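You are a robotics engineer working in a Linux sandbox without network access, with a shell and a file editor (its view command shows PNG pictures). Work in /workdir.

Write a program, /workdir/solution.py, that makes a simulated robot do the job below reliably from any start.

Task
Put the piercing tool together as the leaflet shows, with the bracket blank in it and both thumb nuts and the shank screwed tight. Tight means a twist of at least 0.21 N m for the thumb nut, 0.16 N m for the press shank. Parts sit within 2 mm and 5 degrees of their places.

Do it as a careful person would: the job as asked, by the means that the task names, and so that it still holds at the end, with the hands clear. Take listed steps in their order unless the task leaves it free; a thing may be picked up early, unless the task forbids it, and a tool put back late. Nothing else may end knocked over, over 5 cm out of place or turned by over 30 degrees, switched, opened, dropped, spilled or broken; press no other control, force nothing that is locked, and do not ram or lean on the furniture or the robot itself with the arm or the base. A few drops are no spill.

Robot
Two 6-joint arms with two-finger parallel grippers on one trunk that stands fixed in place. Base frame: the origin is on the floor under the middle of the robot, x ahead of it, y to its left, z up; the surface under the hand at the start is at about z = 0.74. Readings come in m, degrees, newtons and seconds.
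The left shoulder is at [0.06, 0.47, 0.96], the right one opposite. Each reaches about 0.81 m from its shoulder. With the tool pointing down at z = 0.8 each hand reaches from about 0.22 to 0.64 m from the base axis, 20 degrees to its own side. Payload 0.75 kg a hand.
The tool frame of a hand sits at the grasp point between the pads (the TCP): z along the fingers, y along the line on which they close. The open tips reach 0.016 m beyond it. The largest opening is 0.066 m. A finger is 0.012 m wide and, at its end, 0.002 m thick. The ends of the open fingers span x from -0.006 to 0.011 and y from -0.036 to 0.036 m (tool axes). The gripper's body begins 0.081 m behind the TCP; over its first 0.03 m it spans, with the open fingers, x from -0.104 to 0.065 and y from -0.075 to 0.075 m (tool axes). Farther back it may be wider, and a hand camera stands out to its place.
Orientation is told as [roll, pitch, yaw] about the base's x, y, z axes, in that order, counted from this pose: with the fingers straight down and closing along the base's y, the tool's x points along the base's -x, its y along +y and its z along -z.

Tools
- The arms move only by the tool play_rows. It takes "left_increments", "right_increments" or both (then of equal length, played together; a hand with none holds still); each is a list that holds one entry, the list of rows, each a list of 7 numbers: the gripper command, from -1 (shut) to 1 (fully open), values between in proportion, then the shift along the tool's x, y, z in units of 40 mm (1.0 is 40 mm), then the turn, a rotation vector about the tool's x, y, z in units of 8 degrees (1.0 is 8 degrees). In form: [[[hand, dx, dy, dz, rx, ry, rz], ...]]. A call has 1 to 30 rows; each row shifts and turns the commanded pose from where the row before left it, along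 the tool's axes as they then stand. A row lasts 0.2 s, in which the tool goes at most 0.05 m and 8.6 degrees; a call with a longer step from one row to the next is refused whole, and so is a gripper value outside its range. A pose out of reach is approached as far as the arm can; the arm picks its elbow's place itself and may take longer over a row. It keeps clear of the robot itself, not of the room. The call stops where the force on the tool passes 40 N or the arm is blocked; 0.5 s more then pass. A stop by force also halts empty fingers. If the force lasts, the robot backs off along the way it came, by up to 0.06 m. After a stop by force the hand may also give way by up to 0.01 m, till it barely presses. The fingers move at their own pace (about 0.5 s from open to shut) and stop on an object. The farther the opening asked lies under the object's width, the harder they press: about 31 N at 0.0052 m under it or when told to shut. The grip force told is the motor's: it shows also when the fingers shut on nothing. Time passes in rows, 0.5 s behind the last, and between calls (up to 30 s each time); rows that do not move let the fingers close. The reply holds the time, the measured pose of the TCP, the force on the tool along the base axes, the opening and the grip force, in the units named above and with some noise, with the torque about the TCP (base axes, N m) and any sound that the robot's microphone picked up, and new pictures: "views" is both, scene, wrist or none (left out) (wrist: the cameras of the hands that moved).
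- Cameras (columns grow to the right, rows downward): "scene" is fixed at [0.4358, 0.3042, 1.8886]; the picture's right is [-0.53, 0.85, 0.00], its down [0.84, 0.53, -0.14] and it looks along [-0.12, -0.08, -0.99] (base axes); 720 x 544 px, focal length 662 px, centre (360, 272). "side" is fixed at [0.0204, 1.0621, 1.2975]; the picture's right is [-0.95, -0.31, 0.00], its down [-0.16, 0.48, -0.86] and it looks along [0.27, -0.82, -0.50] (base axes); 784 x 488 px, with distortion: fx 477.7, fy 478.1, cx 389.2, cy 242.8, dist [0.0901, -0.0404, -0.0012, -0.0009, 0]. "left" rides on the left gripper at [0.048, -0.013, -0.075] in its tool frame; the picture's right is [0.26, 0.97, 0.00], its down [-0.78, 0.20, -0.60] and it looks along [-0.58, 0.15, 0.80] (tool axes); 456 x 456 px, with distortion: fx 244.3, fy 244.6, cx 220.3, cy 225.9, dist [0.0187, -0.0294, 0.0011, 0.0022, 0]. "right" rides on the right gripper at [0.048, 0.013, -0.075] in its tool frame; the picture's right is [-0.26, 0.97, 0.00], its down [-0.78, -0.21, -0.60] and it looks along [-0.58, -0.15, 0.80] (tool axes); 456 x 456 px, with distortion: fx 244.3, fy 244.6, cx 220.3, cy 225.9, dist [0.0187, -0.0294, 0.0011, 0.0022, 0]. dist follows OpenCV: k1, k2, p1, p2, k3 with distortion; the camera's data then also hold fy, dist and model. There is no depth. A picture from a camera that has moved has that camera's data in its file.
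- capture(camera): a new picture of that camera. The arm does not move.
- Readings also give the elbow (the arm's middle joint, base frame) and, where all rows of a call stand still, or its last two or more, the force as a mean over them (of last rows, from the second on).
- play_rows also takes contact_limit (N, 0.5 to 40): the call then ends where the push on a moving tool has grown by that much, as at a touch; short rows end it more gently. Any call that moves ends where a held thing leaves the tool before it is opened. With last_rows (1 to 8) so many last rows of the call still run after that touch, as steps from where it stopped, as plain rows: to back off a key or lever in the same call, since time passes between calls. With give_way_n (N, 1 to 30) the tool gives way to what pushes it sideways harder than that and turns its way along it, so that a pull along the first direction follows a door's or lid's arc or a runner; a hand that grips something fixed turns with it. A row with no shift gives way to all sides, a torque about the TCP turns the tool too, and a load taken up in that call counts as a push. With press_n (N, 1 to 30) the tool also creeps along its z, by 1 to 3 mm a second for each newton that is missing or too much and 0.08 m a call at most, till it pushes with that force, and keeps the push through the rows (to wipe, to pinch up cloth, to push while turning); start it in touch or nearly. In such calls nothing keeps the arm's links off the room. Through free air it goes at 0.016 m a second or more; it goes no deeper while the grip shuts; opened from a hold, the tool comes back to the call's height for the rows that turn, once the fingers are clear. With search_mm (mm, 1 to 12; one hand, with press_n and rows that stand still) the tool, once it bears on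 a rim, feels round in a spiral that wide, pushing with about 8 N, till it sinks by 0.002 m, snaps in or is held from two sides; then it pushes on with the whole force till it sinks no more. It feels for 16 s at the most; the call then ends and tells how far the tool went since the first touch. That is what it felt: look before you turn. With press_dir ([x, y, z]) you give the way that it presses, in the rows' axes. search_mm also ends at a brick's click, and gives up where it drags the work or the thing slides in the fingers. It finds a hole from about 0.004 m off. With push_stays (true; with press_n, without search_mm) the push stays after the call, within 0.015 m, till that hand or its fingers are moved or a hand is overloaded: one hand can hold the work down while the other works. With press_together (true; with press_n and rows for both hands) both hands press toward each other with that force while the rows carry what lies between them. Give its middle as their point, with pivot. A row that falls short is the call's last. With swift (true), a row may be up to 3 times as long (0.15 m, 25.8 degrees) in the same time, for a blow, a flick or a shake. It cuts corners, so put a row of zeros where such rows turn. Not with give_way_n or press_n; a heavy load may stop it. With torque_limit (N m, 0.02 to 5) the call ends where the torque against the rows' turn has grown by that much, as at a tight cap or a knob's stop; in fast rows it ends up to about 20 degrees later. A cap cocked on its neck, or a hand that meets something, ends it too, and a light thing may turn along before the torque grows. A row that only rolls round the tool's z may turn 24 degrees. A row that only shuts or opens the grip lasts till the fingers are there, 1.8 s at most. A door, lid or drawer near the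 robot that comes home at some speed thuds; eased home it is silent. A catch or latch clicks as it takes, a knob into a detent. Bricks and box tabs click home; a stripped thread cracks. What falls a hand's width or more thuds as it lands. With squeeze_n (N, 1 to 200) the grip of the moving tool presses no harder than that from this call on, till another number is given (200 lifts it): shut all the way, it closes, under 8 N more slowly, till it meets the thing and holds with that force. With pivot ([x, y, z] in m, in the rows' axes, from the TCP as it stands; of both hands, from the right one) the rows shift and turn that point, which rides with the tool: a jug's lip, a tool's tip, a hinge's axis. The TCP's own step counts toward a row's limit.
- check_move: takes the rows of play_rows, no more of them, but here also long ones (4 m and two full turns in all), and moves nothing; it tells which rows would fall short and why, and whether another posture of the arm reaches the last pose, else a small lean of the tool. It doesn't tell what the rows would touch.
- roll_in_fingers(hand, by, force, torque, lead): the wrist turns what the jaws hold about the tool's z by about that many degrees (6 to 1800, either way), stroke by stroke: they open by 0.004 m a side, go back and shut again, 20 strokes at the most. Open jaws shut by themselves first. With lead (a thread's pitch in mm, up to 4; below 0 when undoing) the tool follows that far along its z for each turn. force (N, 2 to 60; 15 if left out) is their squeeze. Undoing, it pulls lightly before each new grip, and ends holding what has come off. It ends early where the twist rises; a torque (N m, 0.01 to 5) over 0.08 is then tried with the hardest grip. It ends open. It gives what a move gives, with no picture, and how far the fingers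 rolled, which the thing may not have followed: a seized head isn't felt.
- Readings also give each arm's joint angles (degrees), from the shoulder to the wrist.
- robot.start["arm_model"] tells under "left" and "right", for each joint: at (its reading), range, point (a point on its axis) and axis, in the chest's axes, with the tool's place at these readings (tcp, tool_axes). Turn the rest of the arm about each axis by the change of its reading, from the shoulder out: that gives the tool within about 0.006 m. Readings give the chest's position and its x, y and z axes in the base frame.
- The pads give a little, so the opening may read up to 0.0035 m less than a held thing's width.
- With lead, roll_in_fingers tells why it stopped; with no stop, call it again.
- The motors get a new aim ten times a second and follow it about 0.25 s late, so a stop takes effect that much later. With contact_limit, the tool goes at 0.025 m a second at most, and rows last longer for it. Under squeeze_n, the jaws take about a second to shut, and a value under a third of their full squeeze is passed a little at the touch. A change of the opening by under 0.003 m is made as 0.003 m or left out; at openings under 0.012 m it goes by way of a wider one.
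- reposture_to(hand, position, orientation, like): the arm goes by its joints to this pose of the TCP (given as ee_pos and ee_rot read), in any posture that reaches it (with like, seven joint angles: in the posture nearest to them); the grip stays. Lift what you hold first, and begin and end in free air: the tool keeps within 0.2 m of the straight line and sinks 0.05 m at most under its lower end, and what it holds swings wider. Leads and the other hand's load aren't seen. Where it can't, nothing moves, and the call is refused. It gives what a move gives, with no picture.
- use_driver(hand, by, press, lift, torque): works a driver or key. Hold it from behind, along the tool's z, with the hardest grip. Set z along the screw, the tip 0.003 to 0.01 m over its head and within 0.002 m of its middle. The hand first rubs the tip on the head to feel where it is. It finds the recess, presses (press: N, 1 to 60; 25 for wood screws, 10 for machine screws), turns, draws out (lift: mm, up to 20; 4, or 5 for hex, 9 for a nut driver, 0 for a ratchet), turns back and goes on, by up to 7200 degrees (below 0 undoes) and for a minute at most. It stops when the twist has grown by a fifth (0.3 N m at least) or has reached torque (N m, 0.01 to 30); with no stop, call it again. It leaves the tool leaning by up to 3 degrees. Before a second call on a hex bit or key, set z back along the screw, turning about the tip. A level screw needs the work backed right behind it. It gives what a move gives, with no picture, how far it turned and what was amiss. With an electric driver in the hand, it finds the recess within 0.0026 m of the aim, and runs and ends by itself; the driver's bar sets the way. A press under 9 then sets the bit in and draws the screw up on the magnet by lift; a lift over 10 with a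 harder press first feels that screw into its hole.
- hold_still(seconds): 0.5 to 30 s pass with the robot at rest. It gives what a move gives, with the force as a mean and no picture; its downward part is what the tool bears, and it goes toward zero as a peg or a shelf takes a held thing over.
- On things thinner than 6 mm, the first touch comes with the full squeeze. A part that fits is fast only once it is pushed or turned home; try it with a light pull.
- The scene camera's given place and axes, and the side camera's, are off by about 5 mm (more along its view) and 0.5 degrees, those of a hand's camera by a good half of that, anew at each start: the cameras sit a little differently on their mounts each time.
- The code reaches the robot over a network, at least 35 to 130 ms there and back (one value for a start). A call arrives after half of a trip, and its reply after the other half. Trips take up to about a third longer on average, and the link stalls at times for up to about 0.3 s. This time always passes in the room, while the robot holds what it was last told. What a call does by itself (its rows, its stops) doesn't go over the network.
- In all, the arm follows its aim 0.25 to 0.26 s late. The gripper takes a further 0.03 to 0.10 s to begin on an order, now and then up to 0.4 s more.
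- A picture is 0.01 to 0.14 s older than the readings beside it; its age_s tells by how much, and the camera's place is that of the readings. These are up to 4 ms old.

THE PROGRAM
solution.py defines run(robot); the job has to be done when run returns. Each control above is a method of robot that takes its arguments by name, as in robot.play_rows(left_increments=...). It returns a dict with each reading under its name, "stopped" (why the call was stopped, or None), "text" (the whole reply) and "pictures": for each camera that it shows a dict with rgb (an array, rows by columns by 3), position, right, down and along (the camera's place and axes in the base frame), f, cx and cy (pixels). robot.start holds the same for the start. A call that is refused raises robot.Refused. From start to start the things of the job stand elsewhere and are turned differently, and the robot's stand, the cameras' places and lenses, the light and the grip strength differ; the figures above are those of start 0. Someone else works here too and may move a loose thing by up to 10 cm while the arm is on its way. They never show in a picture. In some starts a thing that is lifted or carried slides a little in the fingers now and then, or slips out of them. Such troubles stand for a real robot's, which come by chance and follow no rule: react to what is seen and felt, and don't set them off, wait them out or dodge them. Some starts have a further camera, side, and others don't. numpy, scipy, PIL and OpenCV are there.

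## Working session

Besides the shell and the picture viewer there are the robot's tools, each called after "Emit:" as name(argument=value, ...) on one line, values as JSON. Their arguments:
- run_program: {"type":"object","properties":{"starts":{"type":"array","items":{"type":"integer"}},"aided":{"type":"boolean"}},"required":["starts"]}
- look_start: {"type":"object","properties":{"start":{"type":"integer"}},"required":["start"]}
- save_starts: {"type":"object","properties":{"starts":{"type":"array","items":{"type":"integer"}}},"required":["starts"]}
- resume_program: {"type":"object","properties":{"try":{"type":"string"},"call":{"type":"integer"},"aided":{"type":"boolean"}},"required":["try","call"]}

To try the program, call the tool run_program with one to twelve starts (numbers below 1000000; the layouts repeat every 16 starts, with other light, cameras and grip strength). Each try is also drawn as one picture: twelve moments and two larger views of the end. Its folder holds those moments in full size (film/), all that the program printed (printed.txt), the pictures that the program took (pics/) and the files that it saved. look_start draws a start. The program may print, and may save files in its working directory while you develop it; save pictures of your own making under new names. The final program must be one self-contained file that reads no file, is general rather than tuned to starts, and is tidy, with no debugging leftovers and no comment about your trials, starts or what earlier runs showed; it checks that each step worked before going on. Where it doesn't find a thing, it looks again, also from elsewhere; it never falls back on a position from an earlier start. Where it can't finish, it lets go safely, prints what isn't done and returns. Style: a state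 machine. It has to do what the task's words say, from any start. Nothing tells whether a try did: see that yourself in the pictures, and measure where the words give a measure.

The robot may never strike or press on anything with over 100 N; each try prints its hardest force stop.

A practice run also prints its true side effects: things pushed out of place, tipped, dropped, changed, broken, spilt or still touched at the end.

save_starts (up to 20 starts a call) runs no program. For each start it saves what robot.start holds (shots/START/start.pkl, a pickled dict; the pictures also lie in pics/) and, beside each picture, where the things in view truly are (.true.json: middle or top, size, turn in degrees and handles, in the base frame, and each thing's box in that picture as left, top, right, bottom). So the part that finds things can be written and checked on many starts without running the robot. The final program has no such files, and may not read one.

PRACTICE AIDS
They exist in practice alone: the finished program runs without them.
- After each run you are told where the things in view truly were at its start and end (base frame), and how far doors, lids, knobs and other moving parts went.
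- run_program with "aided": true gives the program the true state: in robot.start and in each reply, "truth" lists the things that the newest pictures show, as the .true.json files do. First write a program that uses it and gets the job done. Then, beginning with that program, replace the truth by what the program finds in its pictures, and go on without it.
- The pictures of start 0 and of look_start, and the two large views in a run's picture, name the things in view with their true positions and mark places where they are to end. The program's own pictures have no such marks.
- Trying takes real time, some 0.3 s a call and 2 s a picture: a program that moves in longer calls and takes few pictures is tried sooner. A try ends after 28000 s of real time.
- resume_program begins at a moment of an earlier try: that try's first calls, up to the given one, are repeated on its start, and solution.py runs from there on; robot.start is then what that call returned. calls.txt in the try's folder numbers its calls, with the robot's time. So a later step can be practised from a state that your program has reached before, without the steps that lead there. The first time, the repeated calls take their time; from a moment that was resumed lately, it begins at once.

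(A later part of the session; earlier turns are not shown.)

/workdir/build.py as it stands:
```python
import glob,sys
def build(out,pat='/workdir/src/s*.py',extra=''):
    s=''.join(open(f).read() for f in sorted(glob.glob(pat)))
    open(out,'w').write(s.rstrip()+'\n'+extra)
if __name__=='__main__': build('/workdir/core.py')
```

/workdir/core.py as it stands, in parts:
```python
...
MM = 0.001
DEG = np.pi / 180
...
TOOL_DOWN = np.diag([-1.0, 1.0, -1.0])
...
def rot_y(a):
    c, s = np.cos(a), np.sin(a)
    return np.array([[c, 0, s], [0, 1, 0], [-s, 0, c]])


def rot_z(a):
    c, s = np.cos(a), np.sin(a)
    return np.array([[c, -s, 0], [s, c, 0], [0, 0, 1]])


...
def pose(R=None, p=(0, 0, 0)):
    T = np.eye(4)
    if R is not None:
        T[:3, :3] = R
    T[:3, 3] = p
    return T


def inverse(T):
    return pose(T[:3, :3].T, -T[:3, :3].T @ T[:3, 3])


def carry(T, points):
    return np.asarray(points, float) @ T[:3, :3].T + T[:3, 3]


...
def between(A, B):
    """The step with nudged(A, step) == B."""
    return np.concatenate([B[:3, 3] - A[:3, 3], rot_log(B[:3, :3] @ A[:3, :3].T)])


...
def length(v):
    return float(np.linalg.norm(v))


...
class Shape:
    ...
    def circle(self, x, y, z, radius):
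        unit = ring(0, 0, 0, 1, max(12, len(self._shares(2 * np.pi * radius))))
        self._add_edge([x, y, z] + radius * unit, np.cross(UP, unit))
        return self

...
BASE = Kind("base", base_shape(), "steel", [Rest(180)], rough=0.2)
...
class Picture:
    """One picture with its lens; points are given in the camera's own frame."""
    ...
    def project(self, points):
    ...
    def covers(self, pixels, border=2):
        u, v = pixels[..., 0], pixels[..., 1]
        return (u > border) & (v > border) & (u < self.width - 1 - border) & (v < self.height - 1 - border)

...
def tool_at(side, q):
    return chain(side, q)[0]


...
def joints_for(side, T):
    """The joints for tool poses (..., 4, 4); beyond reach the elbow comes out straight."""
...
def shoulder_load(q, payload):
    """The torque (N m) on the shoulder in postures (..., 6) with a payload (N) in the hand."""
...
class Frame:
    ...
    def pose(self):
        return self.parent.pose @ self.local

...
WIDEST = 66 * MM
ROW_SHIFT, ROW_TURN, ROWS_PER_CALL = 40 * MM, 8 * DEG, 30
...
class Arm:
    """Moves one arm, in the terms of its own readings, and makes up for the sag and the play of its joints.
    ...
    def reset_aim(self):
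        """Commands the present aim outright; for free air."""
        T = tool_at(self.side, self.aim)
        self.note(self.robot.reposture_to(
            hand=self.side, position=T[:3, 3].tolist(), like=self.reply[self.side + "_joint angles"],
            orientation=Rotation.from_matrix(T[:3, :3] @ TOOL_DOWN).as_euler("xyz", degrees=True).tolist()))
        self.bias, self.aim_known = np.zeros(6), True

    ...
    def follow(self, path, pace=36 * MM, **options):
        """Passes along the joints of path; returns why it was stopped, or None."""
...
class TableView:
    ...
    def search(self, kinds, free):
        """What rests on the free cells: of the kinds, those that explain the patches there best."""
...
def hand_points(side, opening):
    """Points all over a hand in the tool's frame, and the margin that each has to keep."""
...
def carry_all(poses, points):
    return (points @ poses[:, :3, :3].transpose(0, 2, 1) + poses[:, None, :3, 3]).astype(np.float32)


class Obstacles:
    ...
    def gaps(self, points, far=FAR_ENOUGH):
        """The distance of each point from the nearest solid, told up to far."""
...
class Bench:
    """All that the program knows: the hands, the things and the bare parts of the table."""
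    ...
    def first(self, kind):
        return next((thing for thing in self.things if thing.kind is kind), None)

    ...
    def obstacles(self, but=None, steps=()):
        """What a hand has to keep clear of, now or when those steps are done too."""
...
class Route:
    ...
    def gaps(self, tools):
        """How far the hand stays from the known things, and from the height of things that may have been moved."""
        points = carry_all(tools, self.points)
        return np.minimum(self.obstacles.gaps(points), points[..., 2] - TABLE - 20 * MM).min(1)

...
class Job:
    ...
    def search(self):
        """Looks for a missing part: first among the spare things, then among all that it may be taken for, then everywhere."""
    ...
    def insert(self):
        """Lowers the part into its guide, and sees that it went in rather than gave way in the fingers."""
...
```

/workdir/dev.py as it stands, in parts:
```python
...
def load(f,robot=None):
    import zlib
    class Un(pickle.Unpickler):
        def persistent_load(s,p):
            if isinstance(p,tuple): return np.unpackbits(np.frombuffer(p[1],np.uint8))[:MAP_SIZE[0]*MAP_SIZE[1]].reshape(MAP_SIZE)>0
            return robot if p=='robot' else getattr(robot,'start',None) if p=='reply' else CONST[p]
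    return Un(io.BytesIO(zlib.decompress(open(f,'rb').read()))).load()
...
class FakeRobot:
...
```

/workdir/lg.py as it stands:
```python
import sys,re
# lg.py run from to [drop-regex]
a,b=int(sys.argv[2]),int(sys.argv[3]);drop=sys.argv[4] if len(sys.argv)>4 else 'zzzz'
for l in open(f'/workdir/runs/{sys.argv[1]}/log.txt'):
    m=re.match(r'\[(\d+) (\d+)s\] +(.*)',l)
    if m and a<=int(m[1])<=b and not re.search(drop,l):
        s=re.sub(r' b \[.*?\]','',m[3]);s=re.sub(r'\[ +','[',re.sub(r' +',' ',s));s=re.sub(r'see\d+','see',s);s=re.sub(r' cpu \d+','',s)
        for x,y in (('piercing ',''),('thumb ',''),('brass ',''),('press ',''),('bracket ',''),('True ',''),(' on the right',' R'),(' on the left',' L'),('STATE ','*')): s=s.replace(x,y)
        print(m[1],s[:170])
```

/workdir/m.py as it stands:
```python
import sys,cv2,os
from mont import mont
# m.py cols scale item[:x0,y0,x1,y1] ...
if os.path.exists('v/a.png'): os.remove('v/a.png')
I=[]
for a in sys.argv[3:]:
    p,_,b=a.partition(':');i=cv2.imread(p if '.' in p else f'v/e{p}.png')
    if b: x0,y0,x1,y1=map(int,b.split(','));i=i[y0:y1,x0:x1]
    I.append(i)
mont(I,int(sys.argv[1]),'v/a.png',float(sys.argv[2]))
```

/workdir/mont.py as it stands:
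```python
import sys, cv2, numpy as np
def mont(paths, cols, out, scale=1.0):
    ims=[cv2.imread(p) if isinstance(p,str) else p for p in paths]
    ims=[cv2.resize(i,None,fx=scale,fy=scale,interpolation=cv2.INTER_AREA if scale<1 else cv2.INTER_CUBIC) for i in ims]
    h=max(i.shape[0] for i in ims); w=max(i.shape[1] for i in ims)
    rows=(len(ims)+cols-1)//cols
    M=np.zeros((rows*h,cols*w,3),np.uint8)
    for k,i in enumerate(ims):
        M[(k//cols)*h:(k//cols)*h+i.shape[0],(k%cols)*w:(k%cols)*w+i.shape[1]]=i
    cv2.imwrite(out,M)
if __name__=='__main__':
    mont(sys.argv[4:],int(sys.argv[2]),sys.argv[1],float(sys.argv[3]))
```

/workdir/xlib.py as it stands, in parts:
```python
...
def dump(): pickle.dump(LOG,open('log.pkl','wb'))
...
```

```bash
cd /workdir && python lg.py 024_start10 34 50 'survey|see' | cut -c1-400; grep -m2 "reply" runs/024_start10/log.txt | cut -c1-900; python lg.py 024_start12 90 104 'survey|see'; grep -m1 "reply" runs/024_start12/log.txt | cut -c1-900;  cat src/s40_kinematics.py
```

```text
35 move l 521.2 off [1.4 0.1 -0.5 0. -0.3 -0.6] F [-0.7 4. -0.6] 
36 *choose die plate
38 move l 700.0 off [0.6 -2. 1.6 -0.2 -0.3 0.4] F [0.5 2.7 1.5] 
39 plan die plate(225,322,77) left lean 6 cost 2.2 stop None
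39 *pick die plate
40 grip l 66.0 -> 65.9 0.0 
41 reply play_rows ["left hand out of reach, approached as far as the arm can: row 19 (row 19: the arm would meet the robot's body; short by 0.006 m and 0.0 degrees)"]
41 move l 471.1 off [0.4 2.1 16.6 0.3 0.1 -0.2] F [-0.2 -0.1 1.4] the left arm fell 
41 PRINT Trouble: the left arm fell short
41 *recover die plate
43 move l 49.8 off [-4.2 -0.2 -3.8 0.3 0.6 -0.1] F [0.3 0.9 -2.5] 
44 *choose die plate
45 move l 445.0 off [-2.1 0.5 6.7 1.3 0.2 0.6] F [-0.1 -1.1 -1.9] 
47 plan die plate(225,322,77) left lean 6 cost 2.2 stop None
47 *pick die plate
48 grip l 66.0 -> 65.9 0.1 
49 reply play_rows ["left hand out of reach, approached as far as the arm can: row 19 (row 19: the arm would meet the robot's body; short by 0.009 m and 0.0 degrees)"]
49 move l 478.7 off [0.4 -0.2 16.9 0.1 0.2 -0. ] F [0.8 -0.4 1.1] the left arm fell 
49 PRINT Trouble: the left arm fell short
49 *recover die plate
[41 130s]    reply play_rows ["left hand out of reach, approached as far as the arm can: row 19 (row 19: the arm would meet the robot's body; short by 0.006 m and 0.0 degrees)"]
[49 144s]    reply play_rows ["left hand out of reach, approached as far as the arm can: row 19 (row 19: the arm would meet the robot's body; short by 0.009 m and 0.0 degrees)"]
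90 move l 23.2 off [0.9 0.2 0.2 0.2 0.2 -0.3] F [0.6 0.7 1.8] 
91 move l 6.8 off [0.1 -0.6 0.4 -0.2 -0.1 0.1] F [0.9 0.1 1.2] 
92 move l 6.8 off [-1. 0.4 -0.3 0.1 0.3 -0. ] F [-1.5 1.2 2. ] 
93 move l 6.8 off [-0.5 0.4 -0.4 0.2 0.1 0. ] F [-0.2 1.3 2.1] 
95 move l 1.5 off [-1.7 0.9 -0.4 0.2 0.5 0. ] F [-0.7 0.4 0.8] 
96 move l 2.0 off [-0.6 -0. -0.8 -0. -0.1 0.2] F [-2.1 0.3 -1. ] 
97 grip l 0.0 -> 14.8 33.6 
97 *lift die bush R
98 move l 16.2 off [1.9 -1.1 0.7 -0.1 -0.1 -0.1] F [-0.1 0.6 -2.9] 
99 *bring die bush R
99 PRINT Trouble: the die bush cannot be brought to its seat as it is held
99 *recover die bush R
101 move l 31.1 off [0.1 -0.8 0.1 -0.2 -0.2 -0.2] F [0.1 0.1 -2.2] 
101 *set_down die bush R
102 reply play_rows ["left hand out of reach, approached as far as the arm can: row 24 (row 24: the arm would meet the robot's body; short by 0.012 m and 0.0 degrees)"]
102 move l 489.2 off [1.3 -0.3 16.7 0.1 -0.2 0.4] F [-0.7 0.3 1.3] the left arm fell 
102 PRINT Trouble: the left arm fell short
102 *recover die bush R
104 move l 60.0 off [-2. 3.6 -12. 0.9 0.6 -0.7] F [-0.2 0.2 -2.2] 
104 *set_down die bush R
[102 255s]    reply play_rows ["left hand out of reach, approached as far as the arm can: row 24 (row 24: the arm would meet the robot's body; short by 0.012 m and 0.0 degrees)"]
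# ------------------------------------------------------------------ kinematics

SIDES = ("left", "right")
SHOULDER = {"left": np.array([0.06, 0.47, 0.96]), "right": np.array([0.06, -0.47, 0.96])}
UPPER_ARM, FOREARM, HAND = np.array([0.06, 0.0, 0.3]), 0.3, 0.1997
ELBOW_STRAIGHT = np.arctan2(UPPER_ARM[0], UPPER_ARM[2])
LOWEST_JOINTS = np.array([-120, -70, 20, -130, 15, -168]) * DEG
HIGHEST_JOINTS = np.array([120, 68.5, 160, 130, 122, 168]) * DEG
LIFTING_LIMIT = 12.5  # N m on the shoulder


def chain(side, q):
    """The tool's pose at the joints q, with a point on each joint's axis and the axes."""
    waist = rot_z(q[0])
    upper = waist @ rot_y(q[1])
    fore = upper @ rot_y(q[2])
    rolled = fore @ rot_z(q[3])
    R = rolled @ rot_y(q[4]) @ rot_z(q[5])
    shoulder = SHOULDER[side]
    elbow = shoulder + upper @ UPPER_ARM
    wrist = elbow + FOREARM * fore[:, 2]
    return (pose(R, wrist + HAND * R[:, 2]), np.array([shoulder, shoulder, elbow, wrist, wrist, wrist]),
            np.array([UP, waist[:, 1], waist[:, 1], fore[:, 2], rolled[:, 1], R[:, 2]]))


def tool_at(side, q):
    return chain(side, q)[0]


def jacobian(side, q):
    T, points, axes = chain(side, q)
    return np.vstack([np.cross(axes, T[:3, 3] - points).T, axes.T])


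def joints_for(side, T):
    """The joints for tool poses (..., 4, 4); beyond reach the elbow comes out straight."""
    R = T[..., :3, :3]
    wrist = T[..., :3, 3] - HAND * R[..., 2] - SHOULDER[side]
    upper = length(UPPER_ARM)
    bend = np.arccos(np.clip(((wrist ** 2).sum(-1) - upper ** 2 - FOREARM ** 2) / (2 * upper * FOREARM), -1, 1))
    waist = np.arctan2(wrist[..., 1], wrist[..., 0])
    shoulder = (np.arctan2(np.hypot(wrist[..., 0], wrist[..., 1]), wrist[..., 2]) - ELBOW_STRAIGHT
                - np.arctan2(FOREARM * np.sin(bend), upper + FOREARM * np.cos(bend)))
    elbow = bend + ELBOW_STRAIGHT
    cw, sw, cp, sp = np.cos(waist), np.sin(waist), np.cos(shoulder + elbow), np.sin(shoulder + elbow)
    fore = np.stack([np.stack([cw * cp, sw * cp, -sp], -1), np.stack([-sw, cw, 0 * cw], -1),
                     np.stack([cw * sp, sw * sp, cp], -1)], -2)
    M = fore @ R
    return np.stack([waist, shoulder, elbow, np.arctan2(M[..., 1, 2], M[..., 0, 2]),
                     np.arccos(np.clip(M[..., 2, 2], -1, 1)), np.arctan2(M[..., 2, 1], -M[..., 2, 0])], -1)


def strain(q):
    """What a posture costs: little in the middle of the joints' ranges, infinity beyond them."""
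    room = np.minimum(q - LOWEST_JOINTS, HIGHEST_JOINTS - q)
    comfort = np.array([10, 8, 20, 70, 25, 25]) * DEG
    return np.where(room.min(-1) < 0, np.inf, (np.clip(1 - room / comfort, 0, 1) ** 2).sum(-1))


def shoulder_load(q, payload):
    """The torque (N m) on the shoulder in postures (..., 6) with a payload (N) in the hand."""
    _, shoulder, elbow, roll, pitch, _ = np.moveaxis(q, -1, 0)
    to_elbow = length(UPPER_ARM) * np.sin(shoulder + ELBOW_STRAIGHT)
    to_wrist = to_elbow + FOREARM * np.sin(shoulder + elbow)
    to_tool = to_wrist + HAND * (np.sin(shoulder + elbow) * np.cos(pitch) + np.cos(shoulder + elbow) * np.cos(roll) * np.sin(pitch))
    return 8.5 * (to_elbow + to_wrist) + (3.07 + payload) * to_tool


def gravity_load(side, q):
    """The torques (N m) that the arm's own weight puts on its joints."""
    T, points, axes = chain(side, q)
    shoulder, elbow, wrist = points[1:4]
    masses = ((0.79, shoulder + 0.75 * (elbow - shoulder), 2), (0.32, elbow + 0.35 * (wrist - elbow), 3),
              (0.41, elbow + 0.84 * (wrist - elbow), 4), (0.12, wrist + 0.047 * T[:3, 2], 5),
              (0.6, wrist + 0.095 * T[:3, 2] - 0.015 * T[:3, 0], 6))
    load = np.zeros(6)
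    for mass, centre, carried_by in masses:
        arms = centre - points[:carried_by]
        load[:carried_by] += 9.81 * mass * (axes[:carried_by, 1] * arms[:, 0] - axes[:carried_by, 0] * arms[:, 1])
    return load
```

```bash
cd /workdir && cat mk.py && cat > solution.py <<'E'
import sys,re,pickle
sys.path.insert(0,'/workdir')
from core import *
def run(robot):
    h=Arm(robot,'left');out=[]
    T0=pose(TOOL_DOWN,(0.33,0.3,0.93))
    h.follow([joints_for('left',T0)]);h.reset_aim();A0=tool_at('left',h.aim)
    def row(A,B,g):
        s=between(A,B);return np.concatenate([[g],s[:3]@A[:3,:3]/ROW_SHIFT,s[3:]@A[:3,:3]/ROW_TURN]).tolist()
    for g,y in ((1,.3),(-.3,.3),(1,0.)):
      for z in (.757,.78,.81,.84,.87):
        for yaw in (-135,-90,-45,0,45,90,135):
          for pitch in ((-30,0,30) if (g,y)==(1,.3) else (0,)):
            R=rot_z(yaw*DEG)@rot_y(pitch*DEG)@TOOL_DOWN
            P=[A0,pose(R,(.33,y,.93)),pose(R,(.3,y,z))]+[pose(R,(.3-.006*k,y,z)) for k in range(1,28)]
            try: t=robot.check_move(left_increments=[[row(a,b,g) for a,b in zip(P,P[1:])]])['text']
            except robot.Refused as e: t=str(e)
            out.append((g,y,z,yaw,pitch,t))
    pickle.dump(out,open('probe.pkl','wb'));print(out[10][-1][:900])
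E
```

```text
import sys,build
build.build('/workdir/core.py')
open('/workdir/solution.py','w').write("import os\nos.environ['OPENBLAS_NUM_THREADS']='1'\nimport sys; sys.path.insert(0,'/workdir')\nfrom dev import *\n"+(sys.argv[2]+'\n' if len(sys.argv)>2 else '')+"def run(robot):\n    go(robot,"+(sys.argv[1] if len(sys.argv)>1 else '')+")\n")
```

Emit:
run_program(starts=[10])

```text
start 10: the program ran to its end; ended at 10 s after 177 calls; force stops 0; side effects: none; picture: runs/025_start10/film.png
truly, at the start (base frame, m): die plate middle [0.222, 0.321, 0.759], turned -104.0 degrees; bracket blank middle [0.459, 0.438, 0.75], turned -172.0 degrees; punch plate middle [0.389, 0.271, 0.745], turned -174.0 degrees; top plate middle [0.552, -0.322, 0.753], turned -104.0 degrees; die bush middle [0.418, 0.33, 0.747], turned -6.0 degrees; brass spacer middle [0.224, 0.052, 0.75], turned -176.0 degrees; die spring middle [0.315, 0.532, 0.759], turned -137.0 degrees; piercing punch middle [0.452, -0.183, 0.745], turned 62.0 degrees; die bush middle [0.27, 0.189, 0.747], turned 131.0 degrees; brass spacer middle [0.225, 0.551, 0.75], turned 146.0 degrees; die spring middle [0.291, 0.336, 0.759], turned -67.0 degrees; piercing punch middle [0.294, -0.163, 0.745], turned -13.0 degrees; thumb nut middle [0.263, -0.317, 0.747], turned 144.0 degrees; thumb nut middle [0.23, -0.087, 0.747], turned -137.0 degrees; press shank middle [0.442, -0.35, 0.753], turned 133.0 degrees; leaflet middle [0.586, 0.047, 0.883], turned -89.0 degrees
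truly, at the end (base frame, m): die plate middle [0.222, 0.321, 0.759], turned -104.0 degrees; bracket blank middle [0.459, 0.438, 0.75], turned -172.0 degrees; punch plate middle [0.389, 0.271, 0.745], turned -174.0 degrees; top plate middle [0.552, -0.322, 0.753], turned -104.0 degrees; die bush middle [0.418, 0.33, 0.747], turned -6.0 degrees; brass spacer middle [0.224, 0.052, 0.75], turned -176.0 degrees; die spring middle [0.315, 0.532, 0.759], turned -137.0 degrees; piercing punch middle [0.452, -0.183, 0.745], turned 62.0 degrees; die bush middle [0.27, 0.189, 0.747], turned 131.0 degrees; brass spacer middle [0.225, 0.551, 0.75], turned 146.0 degrees; die spring middle [0.291, 0.336, 0.759], turned -67.0 degrees; piercing punch middle [0.294, -0.163, 0.745], turned -13.0 degrees; thumb nut middle [0.263, -0.317, 0.747], turned 144.0 degrees; thumb nut middle [0.23, -0.087, 0.747], turned -137.0 degrees; press shank middle [0.442, -0.35, 0.753], turned 133.0 degrees; leaflet middle [0.586, 0.047, 0.883], turned -89.0 degrees
left hand would fall short: row 13, 14, 15, 16, 17, 18, 19, 20, 21, 22, 23, 24, 25, 26, 27, 28, 29 (row 13: the arm would meet the robot's body; short by 0.004 m and 0.0 degrees; no clear posture reaches the last pose from here)
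```

```bash
cd /workdir && cat > t_x.py <<'E'
from dev import *
import re
O=pickle.load(open('runs/025_start10/probe.pkl','rb'));R={}
for g,y,z,yaw,pitch,t in O:
    m=re.search(r'\(row (\d+): ([^;]*); short by ([\d.]+)',t)
    s='  --' if not m else ('%4.0f'%(300-6*(int(m[1])-2)+1e3*float(m[3])))+('' if 'body' in m[2] else '*')
    R.setdefault((g,y,pitch,z),[]).append(s)
for k in sorted(R): print(k,' '.join(R[k]))
E
python t_x.py
```

```text
(-0.3, 0.3, 0, 0.757)  242  253  242  238  241  253  241
(-0.3, 0.3, 0, 0.78)  237  238  240  206  240  238  241
(-0.3, 0.3, 0, 0.81)  225  229  226  194  226  229  242*
(-0.3, 0.3, 0, 0.84)  208  216  211  190  211  216  248*
(-0.3, 0.3, 0, 0.87)   --   --   --   --   --   --  248*
(1, 0.0, 0, 0.757)  373*  374*  370*  370*  370*  374*  373*
(1, 0.0, 0, 0.78)  373*  374*  370*  370*  370*  374*  373*
(1, 0.0, 0, 0.81)  373*  374*  370*  370*  370*  374*  373*
(1, 0.0, 0, 0.84)  373*  374*  370*  370*  370*  374*  373*
(1, 0.0, 0, 0.87)  373*  374*  370*  370*  370*  374*  373*
(1, 0.3, -30, 0.757)  219  253  275  276  274  253  278*
(1, 0.3, -30, 0.78)  219  249  264  276  264  250  278*
(1, 0.3, -30, 0.81)  215  236  249  222  249  236  272*
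(1, 0.3, -30, 0.84)  210  219  215  188  215  219  272*
(1, 0.3, -30, 0.87)   --   --   --   --   --   --  272*
(1, 0.3, 0, 0.757)  242  253  242  238  241  253  241
(1, 0.3, 0, 0.78)  237  238  240  206  240  238  241
(1, 0.3, 0, 0.81)  225  229  226  194  226  229  242*
(1, 0.3, 0, 0.84)  208  216  211  190  211  216  248*
(1, 0.3, 0, 0.87)   --   --   --   --   --   --  248*
(1, 0.3, 30, 0.757)  316  253  220  186  220  253  314
(1, 0.3, 30, 0.78)  310  252  220  195  220  251  310
(1, 0.3, 30, 0.81)  247  236  216  195  216  236  276
(1, 0.3, 30, 0.84)  211  218  215  195  215  218  269
(1, 0.3, 30, 0.87)   --   --   --   --   --  172  237
```

```bash
cd /workdir && cat > t_x.py <<'E'
from dev import *
import re
O=pickle.load(open('runs/025_start10/probe.pkl','rb'));R={}
P=hand_points('left',WIDEST)[0]
for g,y,z,yaw,pitch,t in O:
    m=re.search(r'\(row (\d+): ([^;]*); short by ([\d.]+)',t)
    if (g,y)!=(1,.3): continue
    x=(300-6*(int(m[1])-2)+1e3*float(m[3])) if m else 138
    T=pose(rot_z(yaw*DEG)@rot_y(pitch*DEG)@TOOL_DOWN,(x*MM,y,z));p=carry(T,P)*1e3
    d=np.linalg.norm(np.maximum(0,np.stack([p[:,0]-168,p[:,2]-835],1)),axis=1)+np.minimum(0,np.maximum(p[:,0]-168,p[:,2]-835))
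    R.setdefault((pitch,z),[]).append('%3.0f%s %-15s'%(d.min(),'>' if not m else ' ' if 'body' in m[2] else '*',','.join(map(str,(P[d.argmin()]*1e3).round().astype(int)))))
for k in sorted(R): print('%3d %.3f'%k,''.join(R[k]))
E
python t_x.py; cat t_all.py t_plan.py
```

```text
-30 0.757   9  -26,-61,-48     10  -14,-75,-81      7  30,-75,-81       7  65,-23,-90       6  30,75,-81       10  -14,75,-81      68* -26,61,-48     
-30 0.780   9  -26,-61,-48      6  30,-75,-81       0  30,-75,-81       7  65,-23,-90       0  30,75,-81        7  30,75,-81       68* -26,61,-48     
-30 0.810   9  -16,-53,-24      7  28,-61,-48       2  65,-23,-68       1  65,-23,-68       5  28,61,-48        7  28,61,-48       65* -18,56,-29     
-30 0.840   9  -6,-41,5         7  13,-46,-6        6  13,-46,-6        7  13,35,-6         6  13,46,-6         7  13,46,-6        70* -8,43,-1       
-30 0.870  17> 8,33,16         17> 8,-33,16        17> 8,33,16         17> 8,33,16         17> 8,33,16         17> 8,33,16         75* -2,36,16       
  0 0.757   3  -28,-75,-81     10  -28,-75,-81      3  30,-75,-81       5  65,-23,-68       3  30,75,-81       10  -28,75,-81       3  -28,75,-81     
  0 0.780   7  -26,-61,-48      9  -26,-61,-48      9  28,-61,-48      10  28,42,-48        9  28,61,-48        9  -26,61,-48      11  -27,63,-62     
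  0 0.810   6  -18,-56,-29      7  -18,-56,-29      8  17,-56,-29      10  17,37,-29        8  17,56,-29        7  -18,56,-29      21* -20,58,-35     
  0 0.840   7  -8,-43,-1        7  -6,-41,5         7  11,-41,5        11  11,34,5          7  11,41,5          7  -6,41,5         41* -14,51,-18     
  0 0.870  18> -2,33,16        18> -2,-33,16       18> -2,33,16        18> -2,33,16        18> -2,33,16        18> -2,33,16        56* -6,41,5        
 30 0.757  19  -108,-22,-134   10  -28,-75,-81      9  28,-61,-48       2  8,33,16          9  28,61,-48       10  -28,75,-81      17  -108,22,-134   
 30 0.780  15  -108,-22,-134    9  -28,-75,-81      9  28,-61,-48      11  8,33,16          9  28,61,-48        8  -28,75,-81      15  -108,22,-134   
 30 0.810   4  -108,-22,-96     8  -26,-61,-48      9  15,-51,-18      11  8,33,16          9  15,51,-18        8  -26,61,-48       4  -108,22,-96    
 30 0.840   6  -10,-46,-6       7  -10,-46,-6      11  9,-38,11        11  8,33,16         11  9,38,11          7  -10,46,-6       34  -108,7,-96     
 30 0.870  20> -2,33,16        20> -2,-33,16       20> -2,33,16        20> -2,33,16        20> -2,33,16        20  -2,33,16        45  -10,46,-6      
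from t_plan import *
for s in map(int,sys.argv[1:]):
    out=[];b0=bench_for(s,0);t0=time.process_time()
    f=lambda t,l:tname(t)+(':%.0f'%l.cost+'s'*bool(l.stop)+'k'*bool(l.skew)+'o'*(l.grip is not t.kind.grip) if l else ':NONE')
    for i in (0,1,3,4,6,8,9,11,12,14):
        b=bench_for(s,i);st=STEPS[i]
        for t in b.loose():
            if t.kind is st.kind:
                l=Planner(b,t,st).first_leg()
                if l is None or l.cost>17.5 or l.grip is not t.kind.grip: out.append(f(t,l))
        for t in b0.loose():
            if t.kind is st.kind and i:
                l=Planner(b0,t,st,(),STEPS[:i]).early_leg()
                if l: out.append('EARLY '+f(t,l))
    print(s,'%.0fs'%(time.process_time()-t0),' '.join(out),flush=True)
import build; build.build('core.py')
from dev import *
import json
from t_find import truth
G.log=open('/dev/null','w')
def places(s):
    f=f'v/places{s}.pk'
    if not os.path.exists(f):
        for s2 in (s,s+16,s+32):
            if not os.path.exists(f'shots/{s2}'): continue
            d=pickle.load(open(f'shots/{s2}/start.pkl','rb'));r=FakeRobot();r.start=d
            b=Bench(r);P=Picture(d['pictures']['scene']);b.survey(View(b,b.scene_camera,P))
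            if b.first(BASE): break
        pickle.dump(([(t.kind.name,t.kind.rests.index(t.rest),t.place) for t in b.things],MAP_POINTS[b.top][:,0].max()),open(f,'wb'))
    return pickle.load(open(f,'rb'))
def bench_for(s,upto):
    d=pickle.load(open(f'shots/{s}/start.pkl','rb'));r=FakeRobot();r.start=d
    b=Bench(r);F,far=places(s);K={k.name:k for k in KINDS}
    for n,r,p in F:
        if n in('base','wooden block'): b.things.append(Thing(b.room,K[n],K[n].rests[r],p,1,1))
    L=[x['centre'] for x in truth(s) if x['name']=='leaflet']
    if s in(6,14): b.things=[t for t in b.things if t.kind is not BASE]
    if not b.first(BASE): b.things.append(Thing(b.room,BASE,BASE.rests[0],(L[0][0]-.21,L[0][1]+.02*(s==6),-90*DEG),1,1))
    for x in truth(s):
        k=K[x['name']];r=k.rests[x['tilt']>45];yaw=x['yaw']*DEG
        b.things.append(Thing(b.room,k,r,(*x['centre'][:2],yaw-90*DEG*(k is PUNCH)+np.pi*(k is SHANK)),1,1))
    b.unseen[:]=False;b.top|=WORK_AREA&(MAP_POINTS[...,0]<far)
    base=b.first(BASE)
    if base is None: return None
    for st in STEPS[:upto]:
        c=[t for t in b.loose() if t.kind is st.kind]
        t=c[0] if c else Thing(b.room,st.kind,st.kind.rests[0],(0,0,0),1,1)
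        if not c: b.things.append(t)
        t.put(base,inverse(base.pose)@b.fitted(st.host).pose@st.seat,spread_of(.3,.3))
    return b
YO=0
def lean(g): return np.arctan2(-g[0,2],-g[2,2])/DEG
if __name__=='__main__':
  for s in map(int,sys.argv[1:]):
    b=bench_for(s,9);out=[]
    for t in b.loose():
        if t.kind is PUNCH:
                p=Planner(b,t,STEPS[9]);L=np.array([lean(g) for g in p.grasps]);sc=np.array([p.seat_costs(h,p.grasps).min(1) for h in SIDES]);tk=np.array([p._taking_costs(h).min(1) for h in SIDES])
                f=lambda m:'%4.1f'%((sc+tk)[:,m].min())
                out.append(f'{tname(t)[6:]} side {f(L<-46)} end {f(L>25)}')
    print(s,np.round(b.first(BASE).place[:2],2)*1e3,'|'.join(out),'|| seat L R',sc[:,L==L[np.abs(L+50).argmin()]].T,sc[:,L>45].min(1))
```

```bash
cd /workdir && grep -E "STATE|plan|PRINT" runs/024_start2/log.txt | sed 's/ cpu.*//' | cut -c1-110 | awk '{printf "%s | ", $0} END{print ""}' | sed 's/STATE //g; s/die plate//g; s/ \+/ /g; s/ [0-9]*s\]/]/g' | cut -c1-2500; python lg.py 024_start2 338 356 'survey|see'
```

```text
[0] take_stock | [28] choose | [30] plan (393,260,76) left lean 32 cost 21.0 stop None | [30] pick | [39] lift | [41] bring | [42] line_up | [60] insert | [71] back_off | [72] line_up | [90] insert | [101] back_off | [102] line_up | [120] insert | [131] back_off | [132] line_up | [150] insert | [161] back_off | [162] line_up | [180] insert | [191] back_off | [192] line_up | [211] insert | [222] back_off | [223] line_up | [241] insert | [251] back_off | [252] line_up | [270] insert | [288] back_off | [289] line_up | [307] insert | [319] back_off | [320] line_up | [339] insert | [351] PRINT Trouble: stopped in row 21 (left hand): the force on the tool passed its limit at 41 N (the r | [351] recover | [353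] set_down | [354] PRINT Trouble: stopped in row 4 (left hand): the force on the tool passed its limit at 46 N (the re | [354] recover | [356] set_down | [357] PRINT Trouble: stopped in row 4 (left hand): the force on the tool passed its limit at 52 N (the re | [357] recover | [359] set_down | [360] PRINT Trouble: stopped in row 4 (left hand): the force on the tool passed its limit at 43 N (the re | [360] recover | [362] set_down | [363] PRINT Trouble: stopped in row 4 (left hand): the force on the tool passed its limit at 49 N (the re | [363] recover | [365] set_down | [366] PRINT Trouble: stopped in row 8 (left hand): the arm was blocked; the commanded pose is now the mea | [366] recover | [368] set_down | [378] choose | [381] plan (413,264,-59) left lean 32 cost 20.4 stop None | [381] pick | [392] lift | [394] bring | [395] line_up | [413] insert | [418] PRINT Trouble: stopped in row 15 (left hand): the force on the tool passed its limit at 40 N (the r | [418] recover | [420] set_down | [421] PRINT Trouble: stopped in row 5 (left hand): the force on the tool passed its limit at 53 N (the re | [421] recover | [423] set_down | [424] PRINT Trouble: stopped in row 4 (left hand): the force on the tool passed its limit at 40 N (the re | [424] recover | [426] set_down | [427] PRINT Trouble: stopped in row 5 (left hand): the arm was blocked; the commanded pose is now the mea | [427] recover | [429] set_down | [430] PRINT Trouble: stopped in row 4 (left hand): the force on the tool passed its limit at 40 N (the re | [430] recover | [432] set_down | [433] PRINT Trouble: stopped in row 5 (left hand): the force on the tool passed its limit at 40 N (the re | [433] recover | [435] set_down | [436] PRINT Trouble: stopped in row 5 (left hand): the force on the tool passe
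338 move l 7.5 off [5.6 5.7 2.7 -0.1 -0.2 0.9] F [9.8 -2.7 6.2] 
339 move l 8.3 off [5.7 5.5 2.5 -0.1 -0.1 0.9] F [2.3 4.1 8.4] 
339 *insert die plate
340 move l 8.4 off [6. 5.2 3.8 -0.6 -0.5 0.8] F [1.3 4.3 8.3] 
341 move l 10.4 off [5.2 5.4 6.7 -0.6 -0.2 0.4] F [-11.3 13.9 8.3] 
342 move l 12.3 off [5.3 5.2 9.8 -0.6 0. 0.4] F [-6.6 10. 13.5] 
343 move l 13.5 off [5.6 5.1 11.5 -0.7 0. 0.5] F [-12.7 15.2 13.9] 
344 move l 15.0 off [5.5 5.2 12.5 -0.5 0.1 0.6] F [-13.6 16.2 15.2] 
345 move l 15.9 off [6. 4.6 14.5 -0.9 -0.1 0.9] F [-5. 10. 18.2] 
346 move l 17.7 off [5.4 4.5 15.8 -0.8 0.2 0.6] F [-13.8 16.4 17.7] 
347 move l 18.7 off [5.9 4.5 17.7 -1. -0.3 0.8] F [-4.8 10.3 20.6] 
348 move l 20.6 off [6.1 4.4 19.4 -1.2 -0.2 0.8] F [-17.7 18.8 20.1] 
349 move l 22.2 off [6. 4.3 20.8 -1.1 -0.2 0.6] F [-21.9 21.9 20.5] 
350 move l 23.5 off [6.2 4.2 22.2 -1.1 -0.1 0.7] F [-11.7 16.2 21.6] 
351 reply play_rows ['stops so far: 1, the hardest at 41 N', 'stopped in row 21 (left hand): the force on the tool passed its limit at 41 N (the readings are from after the s
351 move l 24.9 off [5.6 4.8 24.1 -1.1 -0. 0.4] F [-0.8 0.8 6.5] stopped in row 21 
351 PRINT Trouble: stopped in row 21 (left hand): the force on the tool passed its limit at 41 N (the readings are from after the stop); the commanded pose is now the measure
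351 *recover die plate
352 reply play_rows ['stops so far: 1, the hardest at 41 N']
353 reply play_rows ['stops so far: 1, the hardest at 41 N']
353 move l 110.7 off [-1.2 2.2 -34.5 2. 2.2 -0.1] F [-2.9 1.3 -8.2] 
353 *set_down die plate
354 reply play_rows ['stops so far: 2, the hardest at 46 N', 'stopped in row 4 (left hand): the force on the tool passed its limit at 46 N (the readings are from after the st
354 move l 280.3 off [97.9 -222.6 70.4 15.6 5.5 146. ] F [-9.2 5.2 -6.2] stopped in row 4 (
354 PRINT Trouble: stopped in row 4 (left hand): the force on the tool passed its limit at 46 N (the readings are from after the stop); the commanded pose is now the measured
354 *recover die plate
355 reply play_rows ['stops so far: 2, the hardest at 46 N']
356 reply play_rows ['stops so far: 2, the hardest at 46 N']
356 move l 50.1 off [7.1 3.5 -9.8 0.3 -0.2 0.7] F [-4.9 4.4 -6.2] 
356 *set_down die plate
```

View /workdir/runs/024_start2/film.png

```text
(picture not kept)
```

```bash
cd /workdir && python lg.py 024_start2 38 72 'survey'; python m.py 3 0.55 runs/024_start2/w/o43.jpg runs/024_start2/w/o49.jpg runs/024_start2/w/o71.jpg
```

```text
38 see die plate 0.80 n2763 d1.1 [0.1 -0.6 0.2 -0.3 0. 0.1]
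39 grip l 0.0 -> 17.8 21.4 
39 *lift die plate
40 move l 16.5 off [1.1 0.7 -2.1 0.2 -0.3 -0.1] F [3.3 0.4 -10.2] 
41 see die plate 0.80 n2483 d0.1 [0.1 0. 0.1 0. 0.1 -0.1]
41 *bring die plate
42 move l 287.8 off [-3.1 0.2 0.3 0.2 0.5 -0.2] F [-0.3 0.6 0. ] 
42 *line_up die plate
43 see base 0.88 n995 d1.3 [-0.8 -0.5 -0.9 -0.1 0.2 0.1]
43 see die plate 0.82 n2423 d0.4 [-0.1 0.1 0. -0.2 -0.1 -0. ]
44 move l 6.7 off [-0.8 -0.7 6.8 -0.3 0.1 -0.3] F [-10.2 7.1 4.2] 
45 move l 6.8 off [1.2 -1.7 7.1 -0.5 -0.4 0.1] F [-8.7 6.1 7.5] 
46 move l 7.3 off [1.4 -1.8 6.9 -0.7 -0.5 -0. ] F [-12.4 9.3 10.7] 
47 move l 7.3 off [1.7 -1.6 6.6 -0.5 -0.6 0.1] F [-5. 4. 12.4] 
48 move l 7.0 off [1.8 -1.5 6.6 -0.6 -0.6 0.1] F [-5. 4. 12.6] 
49 see base 0.91 n998 d0.8 [0.1 -0.1 -0.3 -0. 0. -0. ]
49 see die plate 0.81 n2493 d0.1 [-0. 0. 0. -0. -0. -0.]
50 move l 7.2 off [1.1 -1.1 6.4 -0.2 -0.4 -0.1] F [-12.3 8.3 11.5] 
51 move l 6.5 off [1.3 -1. 6.1 -0.3 -0.4 -0.1] F [-12.6 9.5 13.8] 
52 move l 6.4 off [1.3 -1.3 6.2 -0.1 -0.2 -0.1] F [-0.5 0.9 10.6] 
53 move l 6.5 off [2.1 -1.5 7.2 -0.7 -1. 0.1] F [6. -5.1 9.7] 
54 move l 7.7 off [2.1 -1.6 7.2 -0.6 -0.9 0.1] F [-4.4 2. 11.2] 
55 see base 0.91 n999 d1.1 [-0.4 -0. -0. -0. 0. 0. ]
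55 see die plate 0.81 n2440 d0.1 [-0. 0. 0. -0. 0. -0.]
56 move l 7.6 off [1.9 -1.2 6.4 -0.3 -0.5 -0.1] F [-10.1 7. 11.3] 
57 move l 6.7 off [2. -1.1 6.3 -0.4 -0.7 0.1] F [1.8 -1.3 14.5] 
58 move l 6.7 off [2. -1.1 6.3 -0.4 -0.7 0.1] F [0.1 0.1 14.9] 
59 move l 6.7 off [2.1 -1.1 6.3 -0.4 -0.7 0.1] F [0.3 -0.3 14.6] 
60 move l 6.7 off [1.1 -0.9 5.8 -0.1 -0.3 -0.2] F [-6. 3.5 13.2] 
60 *insert die plate
61 move l 3.4 off [1.6 -0.8 3.8 -0.4 -0.7 0. ] F [11.7 -9.4 7.1] 
62 move l 7.0 off [1.7 -1.2 6.3 -0.3 -0.5 0. ] F [0.4 0.1 16.8] 
63 move l 9.7 off [2.7 -1.6 10.4 -0.7 -0.9 0.2] F [9.7 -6.1 9.7] 
64 move l 13.8 off [3.1 -1.9 13.3 -0.7 -0.9 0.2] F [-0.3 0.1 18.7] 
65 move l 15.4 off [2.4 -1.9 15. -0.8 -0.4 0.3] F [-8.6 6.3 19.8] 
66 move l 16.8 off [2.8 -2. 16.7 -1. -0.6 0.6] F [-1.3 1.3 22.8] 
67 move l 18.5 off [2.6 -2.3 18.4 -1. -0.4 0.4] F [-9.3 8.1 23.3] 
68 move l 20.2 off [3. -2.3 20.3 -1.3 -0.9 0.5] F [2.5 0.1 23.9] 
69 move l 22.2 off [2.8 -2.5 21.8 -1.2 -0.8 0.3] F [-14. 12. 23.6] 
70 move l 23.6 off [3.3 -2.9 23.3 -1.3 -0.8 0.4] F [-10.8 9.4 25.1] 
71 see die plate 0.81 n2488 d0.2 [-0. -0. -0. 0.1 -0. 0.1]
71 *back_off die plate
72 move l 5.0 off [-2. 1.5 -5.2 0.4 0.1 -0.3] F [-4.5 2.7 -3.2] 
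72 *line_up die plate
```

View /workdir/v/a.png

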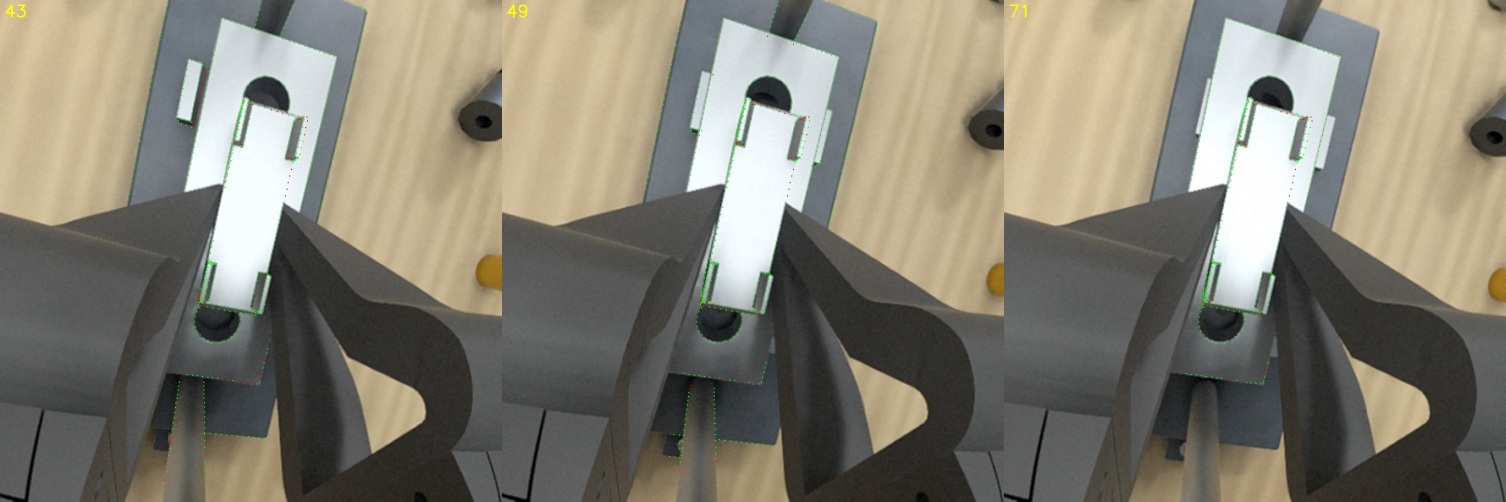

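```bash
cd /workdir && cat > t_x.py <<'E'
from dev import *
import re
for f in sorted(glob.glob('runs/024_start2/w/c*_back_off.pk')+glob.glob('runs/024_start2/w/c*_insert.pk'),key=lambda f:int(re.search(r'/c(\d+)',f)[1]))[::3]:
    job,name,n=load(f,FakeRobot());h=job.leg.hand;B=job.bench.first(BASE).pose
    tops=carry(inverse(h.pose)@B,np.array([[84,0,115.7],[-84,0,115.7]])*MM)*1e3
    P,_=hand_points(h.side,h.opening);g=job.bench.obstacles().gaps(carry_all(h.pose[None],P))[0]
    print(n,tops.round(0).ravel(),'gap %.1f'%(g.min()*1e3),(P[g.argmin()]*1e3).round(),'load %.1f'%shoulder_load(h.joints,7),h.joints/DEG)
print(job.bench.first(BASE).place)
E
python t_x.py; ls runs/024_start2/film | head -30; ls start0/pics; ls runs/024_start2/pics | head
```

```text
60 [105.   1.   3. -38.   1. -85.] gap 6.6 [-28.   0. -81.] load 14.1 [ -35.    62.9   40.4  -34.4   58.5 -119. ]
101 [101.   4.   6. -39.   4. -86.] gap 8.9 [-28.   0. -81.] load 14.1 [ -34.8   62.9   40.6  -35.8   56.8 -117.6]
150 [104.   1.   6. -37.   1. -84.] gap 5.5 [-28.   0. -81.] load 14.1 [ -34.8   62.    42.3  -35.4   56.8 -117.7]
191 [100.   3.   7. -40.   5. -87.] gap 10.1 [-28.   0. -81.] load 14.1 [ -34.9   62.5   41.5  -36.    55.4 -116.1]
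241 [106.   3.   6. -36.   2. -84.] gap 4.3 [-28.   0. -81.] load 14.1 [ -34.6   62.6   41.   -35.3   58.1 -118.6]
288 [  99.   -9.  -10.  -41.   -5. -102.] gap 7.1 [-60.  -7. -96.] load 14.1 [ -35.9   64.3   40.   -36.3   57.  -117.4]
339 [112.   7.   3. -31.   5. -84.] gap 2.8 [-28.   0. -81.] load 14.1 [ -34.3   63.2   40.3  -34.2   58.6 -119.3]
(np.float64(0.5293013501110154), np.float64(0.008465219504406334), np.float64(-1.5756284385733341))
00_0s.png
01_41s.png
02_77s.png
03_111s.png
04_160s.png
05_223s.png
06_278s.png
07_388s.png
08_537s.png
09_698s.png
10_769s.png
11_856s.png
000_left.json
000_left.png
000_right.json
000_right.png
000_scene.json
000_scene.png
000_side.json
000_side.png
000_left.json
000_left.png
000_right.json
000_right.png
000_scene.json
000_scene.png
000_side.json
000_side.png
007_scene.json
007_scene.png
```

```bash
cd /workdir && cat > t_x.py <<'E'
from dev import *
out=[]
for s in range(48):
    if not os.path.exists(f'shots/{s}/start.pkl'): continue
    d=pickle.load(open(f'shots/{s}/start.pkl','rb'));r=FakeRobot();r.start=d
    if 'side' not in d['pictures']: continue
    b=Bench(r);P=Picture(d['pictures']['side'])
    for h in b.hands:
        T=inverse(P.told_pose)@h.pose;c=carry(T,np.array([0,0,-.09]));u=P.project(c[None])[0]
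        if P.covers(u[None],50)[0]:
            e=inverse(T)[:3,3]-[0,0,-.09];out.append((length(e)*(2-abs(e[1])/length(e))**3,s,h.side,T,P,u,e))
out.sort(key=lambda o:o[0]);I=[]
for _,s,side,T,P,u,e in out[:4]:
    k=5;x0,y0=(u-75).astype(int).clip(0);a=cv2.resize(P.rgb[y0:y0+150,x0:x0+150,::-1].astype(np.uint8),None,fx=k,fy=k,interpolation=cv2.INTER_CUBIC)
    a=cv2.LUT(a,(255*(np.arange(256)/255)**.55).astype(np.uint8))
    for p in P.project(carry(T,hand_points(side,WIDEST)[0])): cv2.circle(a,tuple(((p-[x0,y0]+.5)*k).astype(int).tolist()),1,(0,255,0),-1)
    I.append(a);print(s,side,e*1e3)
from mont import mont
mont(I,2,'v/a.png',1.0)
E
python t_x.py
```

```text
10 left [ 136.   654.7 -182. ]
15 left [-128.   775.3  -42.3]
9 right [ 231.9 -666.2  -29.4]
6 right [ 250.9 -765.2 -106.6]
```

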